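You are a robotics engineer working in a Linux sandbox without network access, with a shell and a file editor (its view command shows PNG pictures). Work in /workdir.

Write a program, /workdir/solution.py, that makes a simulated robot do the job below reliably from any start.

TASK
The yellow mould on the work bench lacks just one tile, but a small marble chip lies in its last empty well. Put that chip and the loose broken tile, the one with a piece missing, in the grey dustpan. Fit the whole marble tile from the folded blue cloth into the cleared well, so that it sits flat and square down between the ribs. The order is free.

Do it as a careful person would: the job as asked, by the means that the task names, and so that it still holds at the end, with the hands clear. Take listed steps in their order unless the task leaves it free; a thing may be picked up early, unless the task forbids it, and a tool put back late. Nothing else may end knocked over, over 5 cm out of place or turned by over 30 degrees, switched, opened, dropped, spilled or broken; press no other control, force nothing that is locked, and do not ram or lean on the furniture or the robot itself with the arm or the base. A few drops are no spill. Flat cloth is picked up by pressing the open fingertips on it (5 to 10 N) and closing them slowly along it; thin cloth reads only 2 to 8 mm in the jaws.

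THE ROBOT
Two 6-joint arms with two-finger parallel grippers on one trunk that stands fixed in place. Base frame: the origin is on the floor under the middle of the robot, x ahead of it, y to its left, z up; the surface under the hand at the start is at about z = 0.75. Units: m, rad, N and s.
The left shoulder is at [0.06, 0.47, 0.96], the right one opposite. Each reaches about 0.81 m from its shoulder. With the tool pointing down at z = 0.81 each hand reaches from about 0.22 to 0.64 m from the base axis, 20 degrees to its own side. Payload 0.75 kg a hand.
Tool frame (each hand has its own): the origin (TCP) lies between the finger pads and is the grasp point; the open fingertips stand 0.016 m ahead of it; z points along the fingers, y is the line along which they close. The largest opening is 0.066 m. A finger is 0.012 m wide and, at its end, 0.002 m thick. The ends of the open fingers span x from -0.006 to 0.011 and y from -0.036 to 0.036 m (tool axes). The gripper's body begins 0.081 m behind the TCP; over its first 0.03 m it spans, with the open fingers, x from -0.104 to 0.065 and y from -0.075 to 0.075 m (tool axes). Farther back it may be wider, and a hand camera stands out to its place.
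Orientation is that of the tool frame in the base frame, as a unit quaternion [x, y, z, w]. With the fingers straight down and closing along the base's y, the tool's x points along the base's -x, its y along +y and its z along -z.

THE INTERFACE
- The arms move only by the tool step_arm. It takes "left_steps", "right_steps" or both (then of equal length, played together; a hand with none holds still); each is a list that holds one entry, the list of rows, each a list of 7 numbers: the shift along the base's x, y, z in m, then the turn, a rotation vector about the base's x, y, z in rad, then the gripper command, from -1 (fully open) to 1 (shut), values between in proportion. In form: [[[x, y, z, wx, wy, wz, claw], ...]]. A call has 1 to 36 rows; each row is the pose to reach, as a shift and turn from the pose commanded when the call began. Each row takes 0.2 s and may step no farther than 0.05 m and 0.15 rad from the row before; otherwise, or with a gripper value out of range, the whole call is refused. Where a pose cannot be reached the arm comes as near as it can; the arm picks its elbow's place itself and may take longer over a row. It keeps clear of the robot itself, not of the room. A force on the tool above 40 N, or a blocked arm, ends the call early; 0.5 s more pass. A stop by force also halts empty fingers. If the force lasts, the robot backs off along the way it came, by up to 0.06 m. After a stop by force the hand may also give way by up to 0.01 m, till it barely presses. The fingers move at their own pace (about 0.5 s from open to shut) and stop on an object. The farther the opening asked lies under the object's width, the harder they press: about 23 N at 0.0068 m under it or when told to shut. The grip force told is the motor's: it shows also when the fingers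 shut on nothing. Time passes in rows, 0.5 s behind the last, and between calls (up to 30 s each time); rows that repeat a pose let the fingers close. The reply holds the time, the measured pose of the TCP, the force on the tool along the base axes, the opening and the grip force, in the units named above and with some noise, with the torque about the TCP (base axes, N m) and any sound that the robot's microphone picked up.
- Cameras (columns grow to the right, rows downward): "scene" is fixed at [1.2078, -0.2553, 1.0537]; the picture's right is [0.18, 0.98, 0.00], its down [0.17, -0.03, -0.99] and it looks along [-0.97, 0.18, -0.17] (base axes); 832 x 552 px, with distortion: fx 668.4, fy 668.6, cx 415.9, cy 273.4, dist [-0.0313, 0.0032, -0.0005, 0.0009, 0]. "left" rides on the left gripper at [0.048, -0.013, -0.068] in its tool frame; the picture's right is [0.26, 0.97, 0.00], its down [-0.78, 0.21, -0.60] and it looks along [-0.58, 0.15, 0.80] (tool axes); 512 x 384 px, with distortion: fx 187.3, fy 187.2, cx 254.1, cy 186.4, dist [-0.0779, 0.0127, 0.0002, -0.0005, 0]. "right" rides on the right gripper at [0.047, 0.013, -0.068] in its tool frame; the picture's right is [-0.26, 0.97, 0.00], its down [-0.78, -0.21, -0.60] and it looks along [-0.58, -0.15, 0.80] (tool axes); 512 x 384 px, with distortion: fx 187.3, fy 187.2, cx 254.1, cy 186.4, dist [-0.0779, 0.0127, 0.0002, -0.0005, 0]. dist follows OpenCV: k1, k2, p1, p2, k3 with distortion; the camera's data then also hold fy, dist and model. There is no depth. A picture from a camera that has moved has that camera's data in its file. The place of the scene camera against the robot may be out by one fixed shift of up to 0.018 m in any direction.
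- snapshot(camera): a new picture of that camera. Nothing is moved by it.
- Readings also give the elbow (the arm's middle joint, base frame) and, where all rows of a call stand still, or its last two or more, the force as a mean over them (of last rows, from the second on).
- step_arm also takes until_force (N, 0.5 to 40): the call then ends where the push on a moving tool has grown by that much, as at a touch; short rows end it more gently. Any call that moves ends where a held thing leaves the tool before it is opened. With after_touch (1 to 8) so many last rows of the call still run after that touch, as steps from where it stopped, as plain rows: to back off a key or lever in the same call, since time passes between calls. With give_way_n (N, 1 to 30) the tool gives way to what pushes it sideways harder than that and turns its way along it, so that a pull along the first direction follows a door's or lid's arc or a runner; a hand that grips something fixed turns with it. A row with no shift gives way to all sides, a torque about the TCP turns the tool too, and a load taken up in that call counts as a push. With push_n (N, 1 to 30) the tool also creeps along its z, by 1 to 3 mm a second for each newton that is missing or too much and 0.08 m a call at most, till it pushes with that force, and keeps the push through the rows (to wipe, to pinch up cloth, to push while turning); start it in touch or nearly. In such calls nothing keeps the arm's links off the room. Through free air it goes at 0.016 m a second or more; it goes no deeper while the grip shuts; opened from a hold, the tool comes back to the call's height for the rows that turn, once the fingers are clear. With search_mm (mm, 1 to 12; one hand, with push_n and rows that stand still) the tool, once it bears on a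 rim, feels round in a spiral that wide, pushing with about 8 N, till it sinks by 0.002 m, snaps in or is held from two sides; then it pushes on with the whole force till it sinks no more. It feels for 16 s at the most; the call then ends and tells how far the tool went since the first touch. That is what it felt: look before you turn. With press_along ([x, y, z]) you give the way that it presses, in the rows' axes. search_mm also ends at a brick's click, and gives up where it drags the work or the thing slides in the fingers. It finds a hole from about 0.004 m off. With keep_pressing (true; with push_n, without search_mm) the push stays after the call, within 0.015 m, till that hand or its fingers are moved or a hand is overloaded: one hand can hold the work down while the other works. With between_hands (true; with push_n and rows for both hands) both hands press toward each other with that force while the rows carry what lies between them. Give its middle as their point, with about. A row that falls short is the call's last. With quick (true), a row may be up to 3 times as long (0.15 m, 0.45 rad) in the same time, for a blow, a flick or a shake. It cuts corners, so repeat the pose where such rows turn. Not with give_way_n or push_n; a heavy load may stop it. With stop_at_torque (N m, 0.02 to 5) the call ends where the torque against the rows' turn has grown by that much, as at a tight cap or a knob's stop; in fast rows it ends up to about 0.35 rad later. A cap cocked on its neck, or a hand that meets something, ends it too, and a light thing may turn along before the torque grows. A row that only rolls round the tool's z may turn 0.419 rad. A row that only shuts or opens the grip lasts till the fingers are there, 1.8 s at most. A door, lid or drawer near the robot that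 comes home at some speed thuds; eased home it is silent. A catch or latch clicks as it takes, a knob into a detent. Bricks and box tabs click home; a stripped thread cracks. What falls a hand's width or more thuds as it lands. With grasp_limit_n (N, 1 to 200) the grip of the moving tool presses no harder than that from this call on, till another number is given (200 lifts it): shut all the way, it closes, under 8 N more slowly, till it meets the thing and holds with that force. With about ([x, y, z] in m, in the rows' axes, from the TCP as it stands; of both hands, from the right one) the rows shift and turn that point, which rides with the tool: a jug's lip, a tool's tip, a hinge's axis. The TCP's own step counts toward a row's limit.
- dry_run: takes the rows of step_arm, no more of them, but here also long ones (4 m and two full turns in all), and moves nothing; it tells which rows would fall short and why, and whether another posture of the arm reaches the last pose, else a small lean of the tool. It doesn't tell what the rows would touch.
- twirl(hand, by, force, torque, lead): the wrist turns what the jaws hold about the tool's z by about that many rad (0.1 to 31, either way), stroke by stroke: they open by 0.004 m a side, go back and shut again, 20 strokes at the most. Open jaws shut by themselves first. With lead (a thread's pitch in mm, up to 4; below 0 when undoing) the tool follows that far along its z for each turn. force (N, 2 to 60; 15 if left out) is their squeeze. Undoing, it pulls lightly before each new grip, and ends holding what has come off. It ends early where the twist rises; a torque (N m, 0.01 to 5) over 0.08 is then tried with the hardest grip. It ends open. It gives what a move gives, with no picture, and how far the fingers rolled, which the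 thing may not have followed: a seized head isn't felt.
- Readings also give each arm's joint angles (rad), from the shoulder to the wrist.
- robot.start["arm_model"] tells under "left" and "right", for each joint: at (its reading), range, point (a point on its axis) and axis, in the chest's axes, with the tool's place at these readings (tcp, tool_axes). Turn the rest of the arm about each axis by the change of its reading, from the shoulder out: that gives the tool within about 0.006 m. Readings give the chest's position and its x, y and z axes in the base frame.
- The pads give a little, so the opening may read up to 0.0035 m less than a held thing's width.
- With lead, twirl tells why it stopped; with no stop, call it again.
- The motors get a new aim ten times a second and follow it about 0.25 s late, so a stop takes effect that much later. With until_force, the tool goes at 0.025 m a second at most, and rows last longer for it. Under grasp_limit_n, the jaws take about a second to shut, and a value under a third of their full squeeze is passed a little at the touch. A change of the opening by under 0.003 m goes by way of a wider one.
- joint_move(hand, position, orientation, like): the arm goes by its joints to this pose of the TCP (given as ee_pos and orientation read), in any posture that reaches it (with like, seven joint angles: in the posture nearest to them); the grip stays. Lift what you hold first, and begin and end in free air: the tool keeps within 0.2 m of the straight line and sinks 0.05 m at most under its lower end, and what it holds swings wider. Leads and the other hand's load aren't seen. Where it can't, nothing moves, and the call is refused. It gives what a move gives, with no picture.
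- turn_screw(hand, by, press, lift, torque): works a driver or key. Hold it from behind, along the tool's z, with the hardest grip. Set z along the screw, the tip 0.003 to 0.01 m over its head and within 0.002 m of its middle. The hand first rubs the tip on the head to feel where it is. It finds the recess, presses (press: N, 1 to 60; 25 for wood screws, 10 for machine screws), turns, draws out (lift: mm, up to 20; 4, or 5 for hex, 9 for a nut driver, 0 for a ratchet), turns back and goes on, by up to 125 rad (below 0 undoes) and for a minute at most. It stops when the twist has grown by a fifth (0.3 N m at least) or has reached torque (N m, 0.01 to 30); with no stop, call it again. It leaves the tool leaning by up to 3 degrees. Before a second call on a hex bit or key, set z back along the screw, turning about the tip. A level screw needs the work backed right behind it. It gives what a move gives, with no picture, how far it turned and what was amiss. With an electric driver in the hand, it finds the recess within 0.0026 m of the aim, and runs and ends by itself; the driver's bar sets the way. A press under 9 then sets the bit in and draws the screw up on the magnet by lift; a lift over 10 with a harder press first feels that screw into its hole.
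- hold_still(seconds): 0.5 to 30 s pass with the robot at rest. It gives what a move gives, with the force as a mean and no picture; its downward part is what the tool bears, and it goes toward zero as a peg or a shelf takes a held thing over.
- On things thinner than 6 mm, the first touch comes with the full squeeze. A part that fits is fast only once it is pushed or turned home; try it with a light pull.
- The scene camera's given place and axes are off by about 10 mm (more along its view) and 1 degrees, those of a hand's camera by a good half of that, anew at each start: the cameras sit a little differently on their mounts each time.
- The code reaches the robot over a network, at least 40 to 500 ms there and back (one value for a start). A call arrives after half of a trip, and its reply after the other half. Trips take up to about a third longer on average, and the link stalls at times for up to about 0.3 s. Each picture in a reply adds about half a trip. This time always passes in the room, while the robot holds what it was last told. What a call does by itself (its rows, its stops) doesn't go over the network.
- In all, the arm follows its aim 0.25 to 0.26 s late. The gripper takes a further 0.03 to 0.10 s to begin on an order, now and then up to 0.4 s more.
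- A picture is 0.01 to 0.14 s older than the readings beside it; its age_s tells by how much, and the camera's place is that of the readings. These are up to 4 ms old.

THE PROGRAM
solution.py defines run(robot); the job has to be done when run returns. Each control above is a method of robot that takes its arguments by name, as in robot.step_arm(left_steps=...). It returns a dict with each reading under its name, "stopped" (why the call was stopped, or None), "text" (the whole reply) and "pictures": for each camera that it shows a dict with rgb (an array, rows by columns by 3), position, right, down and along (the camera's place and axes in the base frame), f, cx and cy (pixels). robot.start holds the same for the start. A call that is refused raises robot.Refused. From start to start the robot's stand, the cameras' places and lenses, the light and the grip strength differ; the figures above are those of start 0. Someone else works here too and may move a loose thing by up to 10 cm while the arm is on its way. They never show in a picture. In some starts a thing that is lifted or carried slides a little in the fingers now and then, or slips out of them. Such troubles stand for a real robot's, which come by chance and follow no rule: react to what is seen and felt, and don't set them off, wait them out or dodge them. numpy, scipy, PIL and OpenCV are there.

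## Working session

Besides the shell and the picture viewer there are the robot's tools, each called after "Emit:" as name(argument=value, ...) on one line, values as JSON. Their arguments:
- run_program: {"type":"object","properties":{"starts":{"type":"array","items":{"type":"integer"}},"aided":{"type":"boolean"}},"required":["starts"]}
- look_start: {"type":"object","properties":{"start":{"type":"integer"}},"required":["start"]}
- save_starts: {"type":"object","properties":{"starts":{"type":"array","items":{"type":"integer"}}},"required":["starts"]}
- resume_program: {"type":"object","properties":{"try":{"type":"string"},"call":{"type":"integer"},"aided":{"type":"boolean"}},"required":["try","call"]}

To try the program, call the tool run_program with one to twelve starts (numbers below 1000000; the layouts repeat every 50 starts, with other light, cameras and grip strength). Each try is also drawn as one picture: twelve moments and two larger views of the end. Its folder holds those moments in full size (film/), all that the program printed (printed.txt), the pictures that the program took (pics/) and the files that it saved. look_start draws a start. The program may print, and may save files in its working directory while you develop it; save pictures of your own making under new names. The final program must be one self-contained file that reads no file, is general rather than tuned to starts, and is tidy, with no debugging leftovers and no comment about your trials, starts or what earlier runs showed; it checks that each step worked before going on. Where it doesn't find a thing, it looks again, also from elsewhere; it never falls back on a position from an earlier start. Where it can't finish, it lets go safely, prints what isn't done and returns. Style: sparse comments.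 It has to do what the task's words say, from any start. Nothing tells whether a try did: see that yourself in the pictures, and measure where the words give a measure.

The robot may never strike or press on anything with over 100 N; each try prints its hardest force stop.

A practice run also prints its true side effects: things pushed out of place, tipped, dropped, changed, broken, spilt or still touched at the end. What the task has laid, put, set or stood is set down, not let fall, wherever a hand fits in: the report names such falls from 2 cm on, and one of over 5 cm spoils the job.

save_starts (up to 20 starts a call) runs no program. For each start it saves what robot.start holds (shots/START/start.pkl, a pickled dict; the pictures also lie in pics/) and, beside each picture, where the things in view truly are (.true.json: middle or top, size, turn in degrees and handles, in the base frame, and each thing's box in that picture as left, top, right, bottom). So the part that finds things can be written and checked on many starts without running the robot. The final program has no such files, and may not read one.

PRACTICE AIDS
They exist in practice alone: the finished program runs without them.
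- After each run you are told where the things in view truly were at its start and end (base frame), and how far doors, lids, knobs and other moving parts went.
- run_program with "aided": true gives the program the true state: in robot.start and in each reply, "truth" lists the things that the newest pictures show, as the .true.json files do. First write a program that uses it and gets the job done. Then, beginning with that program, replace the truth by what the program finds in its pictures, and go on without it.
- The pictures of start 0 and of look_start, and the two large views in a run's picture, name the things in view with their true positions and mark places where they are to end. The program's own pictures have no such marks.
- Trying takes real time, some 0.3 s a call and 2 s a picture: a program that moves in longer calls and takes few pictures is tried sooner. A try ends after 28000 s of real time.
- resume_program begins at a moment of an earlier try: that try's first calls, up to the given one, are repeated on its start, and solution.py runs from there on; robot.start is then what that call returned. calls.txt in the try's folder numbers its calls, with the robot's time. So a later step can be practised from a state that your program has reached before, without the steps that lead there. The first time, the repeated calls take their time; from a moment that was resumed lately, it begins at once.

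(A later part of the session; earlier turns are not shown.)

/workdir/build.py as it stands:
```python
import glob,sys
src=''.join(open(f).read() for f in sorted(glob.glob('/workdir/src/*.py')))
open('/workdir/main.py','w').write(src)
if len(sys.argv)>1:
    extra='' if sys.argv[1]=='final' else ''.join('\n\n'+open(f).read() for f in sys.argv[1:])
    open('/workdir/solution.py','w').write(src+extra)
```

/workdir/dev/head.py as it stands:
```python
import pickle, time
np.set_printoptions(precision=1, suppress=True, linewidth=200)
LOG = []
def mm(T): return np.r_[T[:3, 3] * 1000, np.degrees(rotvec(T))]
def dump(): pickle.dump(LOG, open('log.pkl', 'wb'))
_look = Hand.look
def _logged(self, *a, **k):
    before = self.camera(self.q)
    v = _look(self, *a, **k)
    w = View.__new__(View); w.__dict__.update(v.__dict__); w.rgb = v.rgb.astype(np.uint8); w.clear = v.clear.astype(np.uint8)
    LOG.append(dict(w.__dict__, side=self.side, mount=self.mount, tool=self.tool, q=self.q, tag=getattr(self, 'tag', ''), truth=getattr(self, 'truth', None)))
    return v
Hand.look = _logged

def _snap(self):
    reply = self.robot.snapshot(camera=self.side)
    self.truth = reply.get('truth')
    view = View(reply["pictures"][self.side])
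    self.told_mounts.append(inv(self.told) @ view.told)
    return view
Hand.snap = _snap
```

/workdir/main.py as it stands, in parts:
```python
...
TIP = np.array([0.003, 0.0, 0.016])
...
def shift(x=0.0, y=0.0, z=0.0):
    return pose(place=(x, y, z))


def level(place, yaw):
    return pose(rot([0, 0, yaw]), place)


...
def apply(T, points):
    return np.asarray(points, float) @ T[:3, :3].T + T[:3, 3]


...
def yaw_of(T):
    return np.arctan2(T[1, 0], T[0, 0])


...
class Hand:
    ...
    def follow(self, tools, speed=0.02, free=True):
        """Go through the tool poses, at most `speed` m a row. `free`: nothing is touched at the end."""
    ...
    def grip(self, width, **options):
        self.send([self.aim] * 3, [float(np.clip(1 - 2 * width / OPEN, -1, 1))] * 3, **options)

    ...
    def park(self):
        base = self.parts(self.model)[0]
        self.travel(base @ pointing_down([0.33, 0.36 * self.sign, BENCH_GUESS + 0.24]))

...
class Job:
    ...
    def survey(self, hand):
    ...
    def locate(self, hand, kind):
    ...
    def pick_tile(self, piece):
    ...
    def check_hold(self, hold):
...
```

Emit:
resume_program(try="011_start2", call=65, aided=true)

```text
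start 2: the program ran to its end; ended at 225 s after 66 calls; force stops 0; side effects: none; picture: runs/015_start2/film.png
truly, at the start (base frame, m): broken tile middle [0.295, 0.175, 0.753], turned -90.0 degrees; dustpan top [0.42, 0.28, 0.755], turned 0.0 degrees; marble chip middle [0.327, -0.032, 0.755], turned -90.0 degrees; marble tile middle [0.35, -0.41, 0.773], turned -90.0 degrees; first row third well top [0.327, -0.032, 0.753], turned 90.0 degrees; marble tile middle [0.327, 0.121, 0.756], turned 180.0 degrees; marble tile middle [0.378, 0.121, 0.756], turned 90.0 degrees; marble tile middle [0.327, 0.07, 0.756], turned 90.0 degrees; marble tile middle [0.379, 0.07, 0.756], turned 90.0 degrees; marble tile middle [0.43, 0.121, 0.756], turned 0.0 degrees; marble tile middle [0.328, 0.019, 0.756], turned -90.0 degrees; marble tile middle [0.43, 0.07, 0.756], turned 180.0 degrees; marble tile middle [0.378, 0.019, 0.756], turned 180.0 degrees; marble tile middle [0.48, 0.121, 0.756], turned 180.0 degrees; dustpan middle [0.382, 0.28, 0.782], turned 0.0 degrees; marble tile middle [0.43, 0.019, 0.756], turned 0.0 degrees
truly, at the end (base frame, m): broken tile middle [0.442, 0.294, 0.757], turned -115.0 degrees; dustpan top [0.42, 0.28, 0.755], turned 0.0 degrees; marble chip middle [0.424, 0.235, 0.756], turned -15.0 degrees; marble tile middle [0.33, -0.033, 0.756], turned 0.0 degrees; first row third well top [0.33, -0.033, 0.753], turned 90.0 degrees; folded cleaning cloth middle [0.35, -0.44, 0.76], turned -90.0 degrees; dustpan middle [0.382, 0.28, 0.782], turned 0.0 degrees; kitchen scale tare button middle [0.534, -0.305, 0.769], slid to -0.0 (shut 0.0, open 0.002); marble tile middle [0.33, -0.135, 0.756], turned -90.0 degrees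; marble tile middle [0.381, -0.134, 0.756], turned -90.0 degrees; marble tile middle [0.33, 0.121, 0.756], turned -180.0 degrees; marble tile middle [0.381, 0.12, 0.756], turned 90.0 degrees; marble tile middle [0.432, -0.134, 0.756], turned -180.0 degrees; marble tile middle [0.432, 0.12, 0.756], turned 0.0 degrees; marble tile middle [0.483, -0.134, 0.756], turned -180.0 degrees; mosaic sample board middle [0.595, -0.455, 0.756], turned -90.0 degrees
truly, parts that move: kitchen scale tare button slides from 0 (shut) to 2 (open) mm: -0 at the start, -0 to -0 on the way, -0 at the end
tile [-103.4 -402.1   17.9   -0.     0.    -0.1]
tile [-102.9 -402.    18.1   -0.     0.    -0.2]
touch: tips below top [6.3 5.3]
touch: tips below top [6.2 5.3]
grasp after 3 [-0.6 -0.  -0.4 -0.1  0.1 -0. ]
  seen [-0.9  0.2 -0.5 -0.1  0.2 -0.2]
  width 0.0468
  held [-1.1 -0.  -0.2 -0.2  0.6 -0. ] 0.9231545778258753
  hold changed [ 0.2 -0.  -0.3  0.1 -0.5  0.1] False
  hold changed [ 0.2 -0.  -0.3  0.1 -0.4  0.1] False
0.15 0.0468  hold changed [-0.1  0.   0.2  0.3  0.2  0.1] False
0.3 0.0468  hold changed [-0.   0.   0.1  0.1  0.2  0.1] False
0.45 0.0468  hold changed [ 0.1  0.  -0.1  0.1 -0.1  0.2] False
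0.6 0.0468  hold changed [ 0.1  0.  -0.2  0.2 -0.2  0.1] True
0.75 0.0468  hold changed [ 0.1  0.  -0.2  0.1 -0.5  0.1] True
0.9 0.0468  hold changed [-0.2  0.   0.3  0.   0.4 -0. ] True
  hold changed [ 0.1  0.  -0.   0.1  0.1  0. ] True
  hold changed [-0.2  0.   0.4 -0.1  0.2 -0. ] True
   hover corner [-2.5 -2.8  3.5] turn [-4.9 -5.2  0.2] z [ 7.9  3.5  7.7 12. ]
   dipped corner [-2.2 -2.8 -2.6] turn [-4.9 -5.1  0.2] z [ 1.7 -2.6  1.5  5.8]
   slid corner [ 0.6  0.7 -1.4] turn [-5.3 -5.3  0.2] z [ 3.1 -1.4  3.1  7.5]
   level corner [ 1.5  0.9 -0.9] turn [-0.1 -0.5 -0.2] z [-0.5 -0.9 -0.8 -0.4]
  hold changed [ 0.2  0.  -0.5  0.2 -0.5  0.2] True
   seen corner [ 1.1  0.6 -0.2] turn [-0.3  0.1 -0.5] z [-0.2 -0.2  0.1  0.1]
   eased corner [ 0.2 -0.3 -1.5] turn [0.3 0.2 0.1] z [-1.7 -1.5 -1.7 -1.9]
end [-0.2  0.6  0.1 -0.1  0.1 -0.1]
```

```bash
cd /workdir && cat > dev/e7.py <<'E'
DEV = False
def run(robot):
    global GRIP_DEPTH
    import builtins
    job = Job(robot); say = print
    try:
        job.left.park()
        h = job.right; job.survey(h)
        for depth in (0.0055, 0.003):
            GRIP_DEPTH = depth
            globals()['print'] = lambda *a, **k: None
            p = job.locate(h, 'tile')
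            hold = job.pick_tile(p); a = h.tool @ hold; home = shift(z=-0.012) @ a
            b = level([-0.12, -0.23, a[2, 3]], yaw_of(a) + 0.7)
            say('depth', depth, 'true', np.round(-(apply(inv(hold), TIP))[2] * 1000, 1), end=': ')
            try:
                for k in range(8):
                    h.follow([[b, a][k % 2] @ inv(hold)], 0.015)
                    new = job.check_hold(hold); d = mm(inv(hold) @ new); hold = new
                    say('.' if norm(d[:3]) < .8 and norm(d[3:]) < 1.2 else d, end=' ')
                h.follow([shift(z=-0.001) @ home @ inv(hold)], 0.004, free=False); h.grip(0.06); h.follow([shift(z=0.03) @ h.tool])
                say('ok')
            except Trouble as e:
                say('leg', k, str(e)[:70]); job.last_seen['tile'] = apply(h.tool, TIP) * [1, 1, 0]
    except Trouble as e:
        say('TROUBLE', e)
    finally:
        dump()
E
python3 build.py dev/head.py dev/e7.py && python3 -c "import solution"
```

```text
(no output)
```

Emit:
run_program(starts=[2,3,4,5], aided=true)

```text
start 2: the program ran to its end; ended at 47 s after 30 calls; force stops 0; side effects: none; picture: runs/016_start2/film.png
truly, at the start (base frame, m): broken tile middle [0.295, 0.175, 0.753], turned -90.0 degrees; dustpan top [0.42, 0.28, 0.755], turned 0.0 degrees; marble chip middle [0.327, -0.032, 0.755], turned -90.0 degrees; marble tile middle [0.35, -0.41, 0.773], turned -90.0 degrees; first row third well top [0.327, -0.032, 0.753], turned 90.0 degrees; marble tile middle [0.327, 0.121, 0.756], turned 180.0 degrees; marble tile middle [0.378, 0.121, 0.756], turned 90.0 degrees; marble tile middle [0.327, 0.07, 0.756], turned 90.0 degrees; marble tile middle [0.379, 0.07, 0.756], turned 90.0 degrees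; marble tile middle [0.43, 0.121, 0.756], turned 0.0 degrees; marble tile middle [0.328, 0.019, 0.756], turned -90.0 degrees; marble tile middle [0.43, 0.07, 0.756], turned 180.0 degrees; marble tile middle [0.378, 0.019, 0.756], turned 180.0 degrees; marble tile middle [0.48, 0.121, 0.756], turned 180.0 degrees; dustpan middle [0.382, 0.28, 0.782], turned 0.0 degrees; marble tile middle [0.43, 0.019, 0.756], turned 0.0 degrees
truly, at the end (base frame, m): broken tile middle [0.295, 0.175, 0.753], turned -90.0 degrees; dustpan top [0.42, 0.28, 0.755], turned 0.0 degrees; marble chip middle [0.327, -0.032, 0.755], turned -90.0 degrees; marble tile middle [0.349, -0.409, 0.773], turned -90.0 degrees; first row third well top [0.327, -0.032, 0.753], turned 90.0 degrees; folded cleaning cloth middle [0.35, -0.44, 0.76], turned -90.0 degrees; kitchen scale tare button middle [0.534, -0.305, 0.769], slid to -0.0 (shut 0.0, open 0.002); mosaic sample board middle [0.595, -0.455, 0.756], turned -90.0 degrees; dustpan middle [0.382, 0.28, 0.782], turned 0.0 degrees; marble tile middle [0.327, -0.134, 0.756], turned -90.0 degrees; marble tile middle [0.378, -0.134, 0.756], turned -90.0 degrees; marble tile middle [0.43, -0.134, 0.756], turned 180.0 degrees; marble tile middle [0.48, -0.134, 0.756], turned 180.0 degrees; kitchen scale middle [0.62, -0.25, 0.759], turned -90.0 degrees; marble tile middle [0.327, -0.083, 0.756], turned -90.0 degrees; marble tile middle [0.379, -0.083, 0.756], turned 180.0 degrees
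truly, parts that move: kitchen scale tare button slides from 0 (shut) to 2 (open) mm: -0 at the start, -0 to -0 on the way, -0 at the end
TROUBLE the right arm stopped: stopped in row 5 (right hand): the held thing left the tool; the commanded pose is now the measured one

start 3: the program ran to its end; ended at 101 s after 68 calls; force stops 0; side effects: none; picture: runs/016_start3/film.png
truly, at the start (base frame, m): broken tile middle [0.395, 0.175, 0.753], turned -90.0 degrees; dustpan top [0.52, 0.28, 0.755], turned 0.0 degrees; marble chip middle [0.427, -0.032, 0.755], turned -90.0 degrees; marble tile middle [0.45, -0.41, 0.773], turned -90.0 degrees; first row third well top [0.427, -0.032, 0.753], turned 90.0 degrees; marble tile middle [0.427, 0.121, 0.756], turned 180.0 degrees; marble tile middle [0.427, 0.07, 0.756], turned 90.0 degrees; marble tile middle [0.427, -0.134, 0.756], turned -90.0 degrees; marble tile middle [0.428, 0.019, 0.756], turned -90.0 degrees; marble tile middle [0.478, -0.134, 0.756], turned -90.0 degrees; marble tile middle [0.427, -0.083, 0.756], turned -90.0 degrees; marble tile middle [0.478, 0.121, 0.756], turned 90.0 degrees; marble tile middle [0.479, 0.07, 0.756], turned 90.0 degrees; marble tile middle [0.479, -0.083, 0.756], turned 180.0 degrees; marble tile middle [0.478, 0.019, 0.756], turned 180.0 degrees; marble tile middle [0.53, -0.134, 0.756], turned 180.0 degrees
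truly, at the end (base frame, m): broken tile middle [0.395, 0.175, 0.753], turned -90.0 degrees; dustpan top [0.52, 0.28, 0.755], turned 0.0 degrees; marble chip middle [0.427, -0.032, 0.755], turned -90.0 degrees; marble tile middle [0.443, -0.289, 0.753], turned -62.0 degrees; first row third well top [0.427, -0.032, 0.753], turned 90.0 degrees; marble tile middle [0.427, -0.134, 0.756], turned -90.0 degrees; marble tile middle [0.478, -0.134, 0.756], turned -90.0 degrees; folded cleaning cloth middle [0.45, -0.44, 0.76], turned -90.0 degrees; marble tile middle [0.53, -0.134, 0.756], turned 180.0 degrees; kitchen scale tare button middle [0.634, -0.305, 0.769], slid to -0.0 (shut 0.0, open 0.002); marble tile middle [0.427, -0.083, 0.756], turned -90.0 degrees; marble tile middle [0.479, -0.083, 0.756], turned 180.0 degrees; marble tile middle [0.58, -0.134, 0.756], turned 180.0 degrees; marble tile middle [0.529, -0.083, 0.756], turned -90.0 degrees; marble tile middle [0.632, -0.134, 0.756], turned 0.0 degrees; marble tile middle [0.581, -0.083, 0.756], turned 90.0 degrees
truly, parts that move: kitchen scale tare button slides from 0 (shut) to 2 (open) mm: -0 at the start, -0 to -0 on the way, -0 at the end
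depth 0.0055 true 4.4: . leg 1 the right arm stopped: stopped in row 7 (right hand): the held thing l
depth 0.003 true 2.2: . . . . . . . . leg 7 the right arm stopped: stopped in row 6 (right hand): the held thing l

start 4: the program ran to its end; ended at 127 s after 79 calls; force stops 0; side effects: none; picture: runs/016_start4/film.png
truly, at the start (base frame, m): broken tile middle [0.345, 0.125, 0.753], turned -90.0 degrees; dustpan top [0.47, 0.23, 0.755], turned 0.0 degrees; marble chip middle [0.377, -0.082, 0.755], turned -90.0 degrees; marble tile middle [0.4, -0.46, 0.773], turned -90.0 degrees; first row third well top [0.377, -0.082, 0.753], turned 90.0 degrees; marble tile middle [0.377, 0.071, 0.756], turned 180.0 degrees; marble tile middle [0.377, 0.02, 0.756], turned 90.0 degrees; marble tile middle [0.428, 0.071, 0.756], turned 90.0 degrees; marble tile middle [0.429, 0.02, 0.756], turned 90.0 degrees; marble tile middle [0.377, -0.031, 0.756], turned -90.0 degrees; marble tile middle [0.377, -0.184, 0.756], turned -90.0 degrees; marble tile middle [0.377, -0.133, 0.756], turned -90.0 degrees; marble tile middle [0.428, -0.184, 0.756], turned -90.0 degrees; marble tile middle [0.428, -0.031, 0.756], turned 180.0 degrees; marble tile middle [0.428, -0.133, 0.756], turned 180.0 degrees; marble tile middle [0.48, 0.071, 0.756], turned 0.0 degrees
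truly, at the end (base frame, m): broken tile middle [0.345, 0.125, 0.753], turned -90.0 degrees; dustpan top [0.47, 0.23, 0.755], turned 0.0 degrees; marble chip middle [0.377, -0.082, 0.755], turned -90.0 degrees; marble tile middle [0.401, -0.459, 0.773], turned -90.0 degrees; first row third well top [0.377, -0.082, 0.753], turned 90.0 degrees; folded cleaning cloth middle [0.4, -0.49, 0.76], turned -90.0 degrees; kitchen scale tare button middle [0.584, -0.355, 0.769], slid to -0.0 (shut 0.0, open 0.002); mosaic sample board middle [0.645, -0.505, 0.756], turned -90.0 degrees; marble tile middle [0.428, -0.184, 0.756], turned -90.0 degrees; marble tile middle [0.377, -0.184, 0.756], turned -90.0 degrees; marble tile middle [0.48, -0.184, 0.756], turned 180.0 degrees; sponge middle [0.615, -0.675, 0.766]; marble tile middle [0.53, -0.184, 0.756], turned 180.0 degrees; dustpan middle [0.432, 0.23, 0.782], turned 0.0 degrees; kitchen scale middle [0.67, -0.3, 0.759], turned -90.0 degrees; marble tile middle [0.428, -0.133, 0.756], turned 180.0 degrees
truly, parts that move: kitchen scale tare button slides from 0 (shut) to 2 (open) mm: -0 at the start, -0 to -0 on the way, -0 at the end
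depth 0.0055 true 5.7: . . . . . . . . ok
depth 0.003 true 3.2: . . . . . . . . ok

start 5: the program ran to its end; ended at 97 s after 63 calls; force stops 0; side effects: none; picture: runs/016_start5/film.png
truly, at the start (base frame, m): broken tile middle [0.345, 0.175, 0.753], turned -90.0 degrees; dustpan top [0.47, 0.28, 0.755], turned 0.0 degrees; marble chip middle [0.377, -0.032, 0.755], turned -90.0 degrees; marble tile middle [0.4, -0.41, 0.773], turned -90.0 degrees; first row third well top [0.377, -0.032, 0.753], turned 90.0 degrees; marble tile middle [0.377, 0.121, 0.756], turned 180.0 degrees; marble tile middle [0.377, 0.07, 0.756], turned 90.0 degrees; marble tile middle [0.428, 0.121, 0.756], turned 90.0 degrees; marble tile middle [0.429, 0.07, 0.756], turned 90.0 degrees; marble tile middle [0.378, 0.019, 0.756], turned -90.0 degrees; marble tile middle [0.428, 0.019, 0.756], turned 180.0 degrees; marble tile middle [0.48, 0.121, 0.756], turned 0.0 degrees; marble tile middle [0.48, 0.07, 0.756], turned 180.0 degrees; marble tile middle [0.48, 0.019, 0.756], turned 0.0 degrees; marble tile middle [0.428, -0.032, 0.756], turned -90.0 degrees; marble tile middle [0.377, -0.134, 0.756], turned -90.0 degrees
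truly, at the end (base frame, m): broken tile middle [0.345, 0.175, 0.753], turned -90.0 degrees; dustpan top [0.47, 0.28, 0.755], turned 0.0 degrees; marble chip middle [0.377, -0.032, 0.755], turned -90.0 degrees; marble tile middle [0.387, -0.333, 0.753], turned -90.0 degrees; first row third well top [0.377, -0.032, 0.753], turned 90.0 degrees; folded cleaning cloth middle [0.4, -0.441, 0.76], turned -90.0 degrees; marble tile middle [0.377, -0.134, 0.756], turned -90.0 degrees; marble tile middle [0.428, -0.134, 0.756], turned -90.0 degrees; marble tile middle [0.48, -0.134, 0.756], turned 180.0 degrees; kitchen scale tare button middle [0.584, -0.305, 0.769], slid to -0.0 (shut 0.0, open 0.002); marble tile middle [0.377, -0.083, 0.756], turned -90.0 degrees; marble tile middle [0.53, -0.134, 0.756], turned 180.0 degrees; marble tile middle [0.429, -0.083, 0.756], turned 180.0 degrees; marble tile middle [0.479, -0.083, 0.756], turned -90.0 degrees; marble tile middle [0.582, -0.134, 0.756], turned 0.0 degrees; marble tile middle [0.531, -0.083, 0.756], turned 90.0 degrees
truly, parts that move: kitchen scale tare button slides from 0 (shut) to 2 (open) mm: -0 at the start, -0 to -0 on the way, -0 at the end
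depth 0.0055 true 5.8: . . . . . . . [-0.3  0.  -5.1  0.1 -0.  -0.3] ok
depth 0.003 true 3.3: leg 0 the right arm stopped: stopped in row 11 (right hand): the held thing
```

```bash
cd /workdir && ls && wc -l src/*.py dev/*.py && cat build.py && cat src/a_geometry.py src/b_view.py
```

```text
build.py
dev
dv.py
exp2.py
exp3.py
exp_head.py
kin.py
main.py
montage.py
pics
runs
shots
solution.py
src
start0
t1.py
t10.py
t11.py
t12.py
t13.py
t14.py
t15.py
t16.py
t17.py
t18.py
t19.py
t2.py
t20.py
t21.py
t22.py
t23.py
t24.py
t25.py
t3.py
t4.py
t5.py
t6.py
t7.py
t8.py
t9.py
tmp
truths.py
vis.py
  124 src/a_geometry.py
  129 src/b_view.py
   85 src/c_mould.py
  252 src/d_hand.py
  158 src/e_things.py
   56 src/f_grasp.py
   81 src/g_tile.py
  222 src/h_job.py
   23 dev/e1.py
   34 dev/e2.py
   16 dev/e3.py
   15 dev/e4.py
   14 dev/e5.py
   20 dev/e6.py
   28 dev/e7.py
   21 dev/head.py
 1278 total
import glob,sys
src=''.join(open(f).read() for f in sorted(glob.glob('/workdir/src/*.py')))
open('/workdir/main.py','w').write(src)
if len(sys.argv)>1:
    extra='' if sys.argv[1]=='final' else ''.join('\n\n'+open(f).read() for f in sys.argv[1:])
    open('/workdir/solution.py','w').write(src+extra)
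"""Clear the mould's last well, bin the scrap and fit the whole tile.

The mould's grid serves as a calibration target: it tells where the hand
cameras truly are. Every grasp and the fit itself are steered by those cameras.
"""
import cv2
import numpy as np
from numpy.linalg import inv, norm
from scipy.ndimage import gaussian_filter1d, map_coordinates
from scipy.optimize import least_squares
from scipy.spatial.transform import Rotation

# Sizes of the things (m). The mould's frame lies in the plane of its rib tops.
PITCH, CELLS, WELL, RIM = 0.051, 6, 0.049, 0.010
RIB_HEIGHT, WELL_DEPTH = 0.008, 0.005
TILE, THICK = 0.048, 0.006
BENCH_GUESS = 0.75

# The gripper, in its tool frame. A finger's outline has y counted from its pad.
OPEN = 0.066
TIP = np.array([0.003, 0.0, 0.016])
FINGER = np.array([[0.01176, 0.011, -0.005], [0.00815, 0.00022, 0.01647],
                   [-0.00181, -0.00011, 0.01553], [-0.01516, 0.00357, -0.02]])
JOINTS = [0, 1, 3, 4, 5, 6]
# With a straighter elbow the joints' friction alone reads as a force near the robot's limit.
ELBOW_BEND = 0.95


class Trouble(Exception):
    pass


def rot(vector):
    return cv2.Rodrigues(np.array(vector, float))[0]


def rotvec(matrix):
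    return Rotation.from_matrix(matrix[:3, :3]).as_rotvec()


def pose(turn=np.eye(3), place=(0, 0, 0)):
    T = np.eye(4)
    T[:3, :3], T[:3, 3] = turn, place
    return T


def shift(x=0.0, y=0.0, z=0.0):
    return pose(place=(x, y, z))


def level(place, yaw):
    return pose(rot([0, 0, yaw]), place)


def twist(d):
    return pose(rot(d[3:]), d[:3])


def untwist(T):
    return np.r_[T[:3, 3], rotvec(T)]


def apply(T, points):
    return np.asarray(points, float) @ T[:3, :3].T + T[:3, 3]


def between(A, B, t):
    turn = rot(t * rotvec(B[:3, :3] @ A[:3, :3].T)) @ A[:3, :3]
    return pose(turn, A[:3, 3] + t * (B[:3, 3] - A[:3, 3]))


def yaw_of(T):
    return np.arctan2(T[1, 0], T[0, 0])


def wrap(angle, period=2 * np.pi):
    return (angle + period / 2) % period - period / 2


def pointing_down(tip, yaw=0.0, lean=0.0):
    """Tool pose with its fingertips at `tip`; they lean toward the heading `yaw`."""
    turn = rot([0, 0, yaw]) @ rot([0, -lean, 0]) @ np.diag([-1.0, 1.0, -1.0])
    return pose(turn, np.asarray(tip) - turn @ TIP)


class Chain:
    """Kinematics of one arm, as its motors tell them."""

    def __init__(self, start, side):
        model = start["arm_model"][side]
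        chest = pose(Rotation.from_matrix(np.array(start["chest axes"]).T).as_matrix(), start["chest position"])
        axes = np.array(model["axis"])[JOINTS] @ chest[:3, :3].T
        self.axes = axes / norm(axes, axis=1)[:, None]
        self.points = apply(chest, np.array(model["point"])[JOINTS])
        self.zero = np.array(model["at"])[JOINTS]
        self.limits = np.array(model["range"])[JOINTS]
        self.home = chest @ pose(Rotation.from_matrix(np.array(model["tool_axes"]).T).as_matrix(), model["tcp"])
        tool, _, points = self.links(np.array([0, 0, ELBOW_BEND, 0, 0, 0]))
        self.wrist, self.stretch = apply(inv(tool), points[4]), norm(points[4] - points[1])

    def links(self, q):
        R, p, axes, points = np.eye(3), np.zeros(3), [], []
        for axis, point, angle in zip(self.axes, self.points, q - self.zero):
            axes.append(R @ axis)
            points.append(R @ point + p)
            R = R @ rot(axis * angle)
            p = points[-1] - R @ point
        return pose(R, p) @ self.home, np.array(axes), np.array(points)

    def forward(self, q):
        return self.links(q)[0]

    def inverse(self, goal, q):
        """Joint angles near q that give the pose, or None."""
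        q = np.array(q, float)
        for _ in range(40):
            T, axes, points = self.links(q)
            error = np.r_[goal[:3, 3] - T[:3, 3], rotvec(goal[:3, :3] @ T[:3, :3].T)]
            if np.abs(error).max() < 1e-6:
                return q
            J = np.vstack([np.cross(axes, T[:3, 3] - points).T, axes.T])
            step = np.linalg.solve(J.T @ J + 1e-6 * np.eye(6), J.T @ error)
            q = np.clip(q + step * min(1.0, 0.3 / np.abs(step).max()), *self.limits.T)
        return None


class View:
    """One picture; `T` is the best estimate of where its camera stood."""

    def __init__(self, picture):
        self.rgb = np.asarray(picture["rgb"], np.float32)
        self.focal = np.array([picture["f"], picture.get("fy", picture["f"])])
        self.centre = np.array([picture["cx"], picture["cy"]])
        self.dist = np.array(picture.get("dist", np.zeros(5)), float)
        axes = np.array([picture["right"], picture["down"], picture["along"]]).T
        self.told = pose(Rotation.from_matrix(axes).as_matrix(), picture["position"])
        self.T = self.told
        self.clear = np.ones(self.rgb.shape[:2], np.float32)

    def pixel(self, Q):
        z = np.maximum(Q[..., 2], 1e-4)
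        x, y = Q[..., 0] / z, Q[..., 1] / z
        r2 = np.minimum(x * x + y * y, 30.0)
        k1, k2, p1, p2, k3 = self.dist
        gain = 1 + r2 * (k1 + r2 * (k2 + r2 * k3))
        u = np.stack([x * gain + 2 * p1 * x * y + p2 * (r2 + 2 * x * x),
                      y * gain + p1 * (r2 + 2 * y * y) + 2 * p2 * x * y], -1)
        return np.clip(u * self.focal + self.centre, -1e4, 1e4)

    def project(self, points):
        return self.pixel(apply(inv(self.T), points))

    def sees(self, u):
        return map_coordinates(self.clear, [u[..., 1], u[..., 0]], order=1) > 0.99

    def lines(self, X, points, directions):
        """Pixels and picture normals of points on the lines of a model at X (camera frame)."""
        u = self.pixel(apply(X, points))
        d = self.pixel(apply(X, points + 1e-4 * directions)) - u
        d /= norm(d, axis=1)[:, None] + 1e-12
        return u, np.c_[-d[:, 1], d[:, 0]]

    def align(self, X, points, found, normals, weights, scale, prior):
        """Robust fit of X to the lines found. Gives X, residuals and the information matrix."""
        X0, spread = prior
        for _ in range(4):
            u = self.pixel(apply(X, points))
            residual = ((found - u) * normals).sum(1)
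            J = np.stack([((self.pixel(apply(X @ twist(e), points)) - u) * normals).sum(1) / 1e-5
                          for e in 1e-5 * np.eye(6)], 1)
            JW = J.T * (weights / (1 + (residual / scale) ** 2) ** 2)
            info = JW @ J
            X = X @ twist(np.linalg.solve(info + np.diag(spread ** -2.0),
                                          JW @ residual + untwist(inv(X) @ X0) / spread ** 2))
        return X, ((found - self.pixel(apply(X, points))) * normals).sum(1), info


class Plan:
    """A picture redrawn as seen from straight above the plane z = 0 of `frame`."""

    def __init__(self, view, frame, half, step):
        self.frame, self.step = frame, step
        self.count = np.round(np.broadcast_to(half, 2) / step).astype(int)
        self.x, self.y = np.meshgrid(*[np.arange(-n, n + 1) * step for n in self.count], indexing="ij")
        self.points = apply(frame, np.stack([self.x, self.y, np.zeros_like(self.x)], -1))
        u = view.project(self.points).astype(np.float32)
        self.rgb = cv2.remap(view.rgb, u[..., 0], u[..., 1], cv2.INTER_LINEAR)
        self.seen = cv2.remap(view.clear, u[..., 0], u[..., 1], cv2.INTER_LINEAR) > 0.99

    def place(self, row, column):
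        local = np.stack([row - self.count[0], column - self.count[1], np.zeros_like(row)], -1)
        return apply(self.frame, local * self.step)


def sample(image, u):
    return map_coordinates(image, [u[..., 1], u[..., 0]], order=1, mode="nearest")


def profiles(image, u, normals, offsets):
    along = np.c_[normals[:, 1], -normals[:, 0]]
    path = u[:, None] + offsets[None, :, None] * normals[:, None]
    return sum(sample(image, path + k * along[:, None]) for k in (-1, 0, 1)) / 3


def peaks(response, offsets):
    k = np.clip(response.argmax(1), 1, len(offsets) - 2)
    a, b, c = (response[np.arange(len(k)), k + d] for d in (-1, 0, 1))
    fine = np.clip(0.5 * (a - c) / np.minimum(a - 2 * b + c, -1e-6), -1, 1)
    return offsets[k] + fine * (offsets[1] - offsets[0]), np.where((b >= a) & (b >= c), b, 0.0)


def finger_lines(width):
    """Points along the outlines of both fingers; their picture normals point outward."""
    points, directions = [], []
    for side in (1, -1):
        corners = (FINGER + [0, width / 2, 0]) * [1, side, 1]
        for k, ts in enumerate((np.linspace(0, 0.88, 12), np.linspace(0.2, 0.8, 7), np.linspace(0.08, 1, 16))):
            edge = corners[k + 1] - corners[k]
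            points.append(corners[k] + ts[:, None] * edge)
            directions.append(np.tile(side * edge / norm(edge), (len(ts), 1)))
    return np.vstack(points), np.vstack(directions)


def find_mount(views, nominal, width):
    """Where the camera sits on the hand, from the fingers' outline in the mean of some pictures."""
    view = views[0]
    grey = np.mean([v.rgb.mean(2) for v in views], 0)
    soft = cv2.GaussianBlur(np.log(grey + 20), (0, 0), 1.5)
    points, directions = finger_lines(width)
    normals = view.lines(inv(nominal), points, directions)[1]
    grid = np.mgrid[-0.024:0.0241:0.0015, -0.015:0.0151:0.0015, -0.018:0.0181:0.003].reshape(3, -1).T
    u = view.pixel(apply(inv(nominal), points[None] - grid[:, None]))
    contrast = np.minimum(sample(soft, u + 3 * normals) - sample(soft, u - 3 * normals), 0.8)
    X = inv(shift(*grid[contrast.mean(1).argmax()]) @ nominal)
    prior = inv(nominal), np.array([0.04] * 3 + [0.012] * 3)
    for reach in (6, 4, 2, 2):
        u, normals = view.lines(X, points, directions)
        offsets = np.arange(-reach, reach + 0.01, 0.25)
        offset, step = peaks(4 * gaussian_filter1d(profiles(grey, u, normals, offsets), 3, order=1), offsets)
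        X, residual, _ = view.align(X, points, u + offset[:, None] * normals, normals, step > 3, reach / 3, prior)
    return inv(X) if np.mean((step > 3) & (np.abs(residual) < 0.7)) > 0.7 else None


def mask_fingers(view, mount, width):
    outline = np.vstack([[[0.027, 0.075, -0.045], [0.023, 0.042, -0.03], [0.0138, 0.017, -0.017]],
                         FINGER, [[-0.027, 0.005, -0.05], [-0.03, 0.004, -0.08], [0.0, 0.06, -0.075]]])
    ts = np.linspace(0, 1, 8, endpoint=False)[:, None]
    outline = np.vstack([a + ts * (b - a) for a, b in zip(outline, np.roll(outline, -1, 0))])
    hidden = np.zeros(view.clear.shape, np.uint8)
    for side in (1, -1):
        u = view.pixel(apply(inv(mount), (outline + [0, width / 2, 0]) * [1, side, 1]))
        cv2.fillPoly(hidden, [np.round(u).astype(np.int32)], 1)
    view.clear = 1 - cv2.dilate(hidden, np.ones((5, 5), np.uint8)).astype(np.float32)
```

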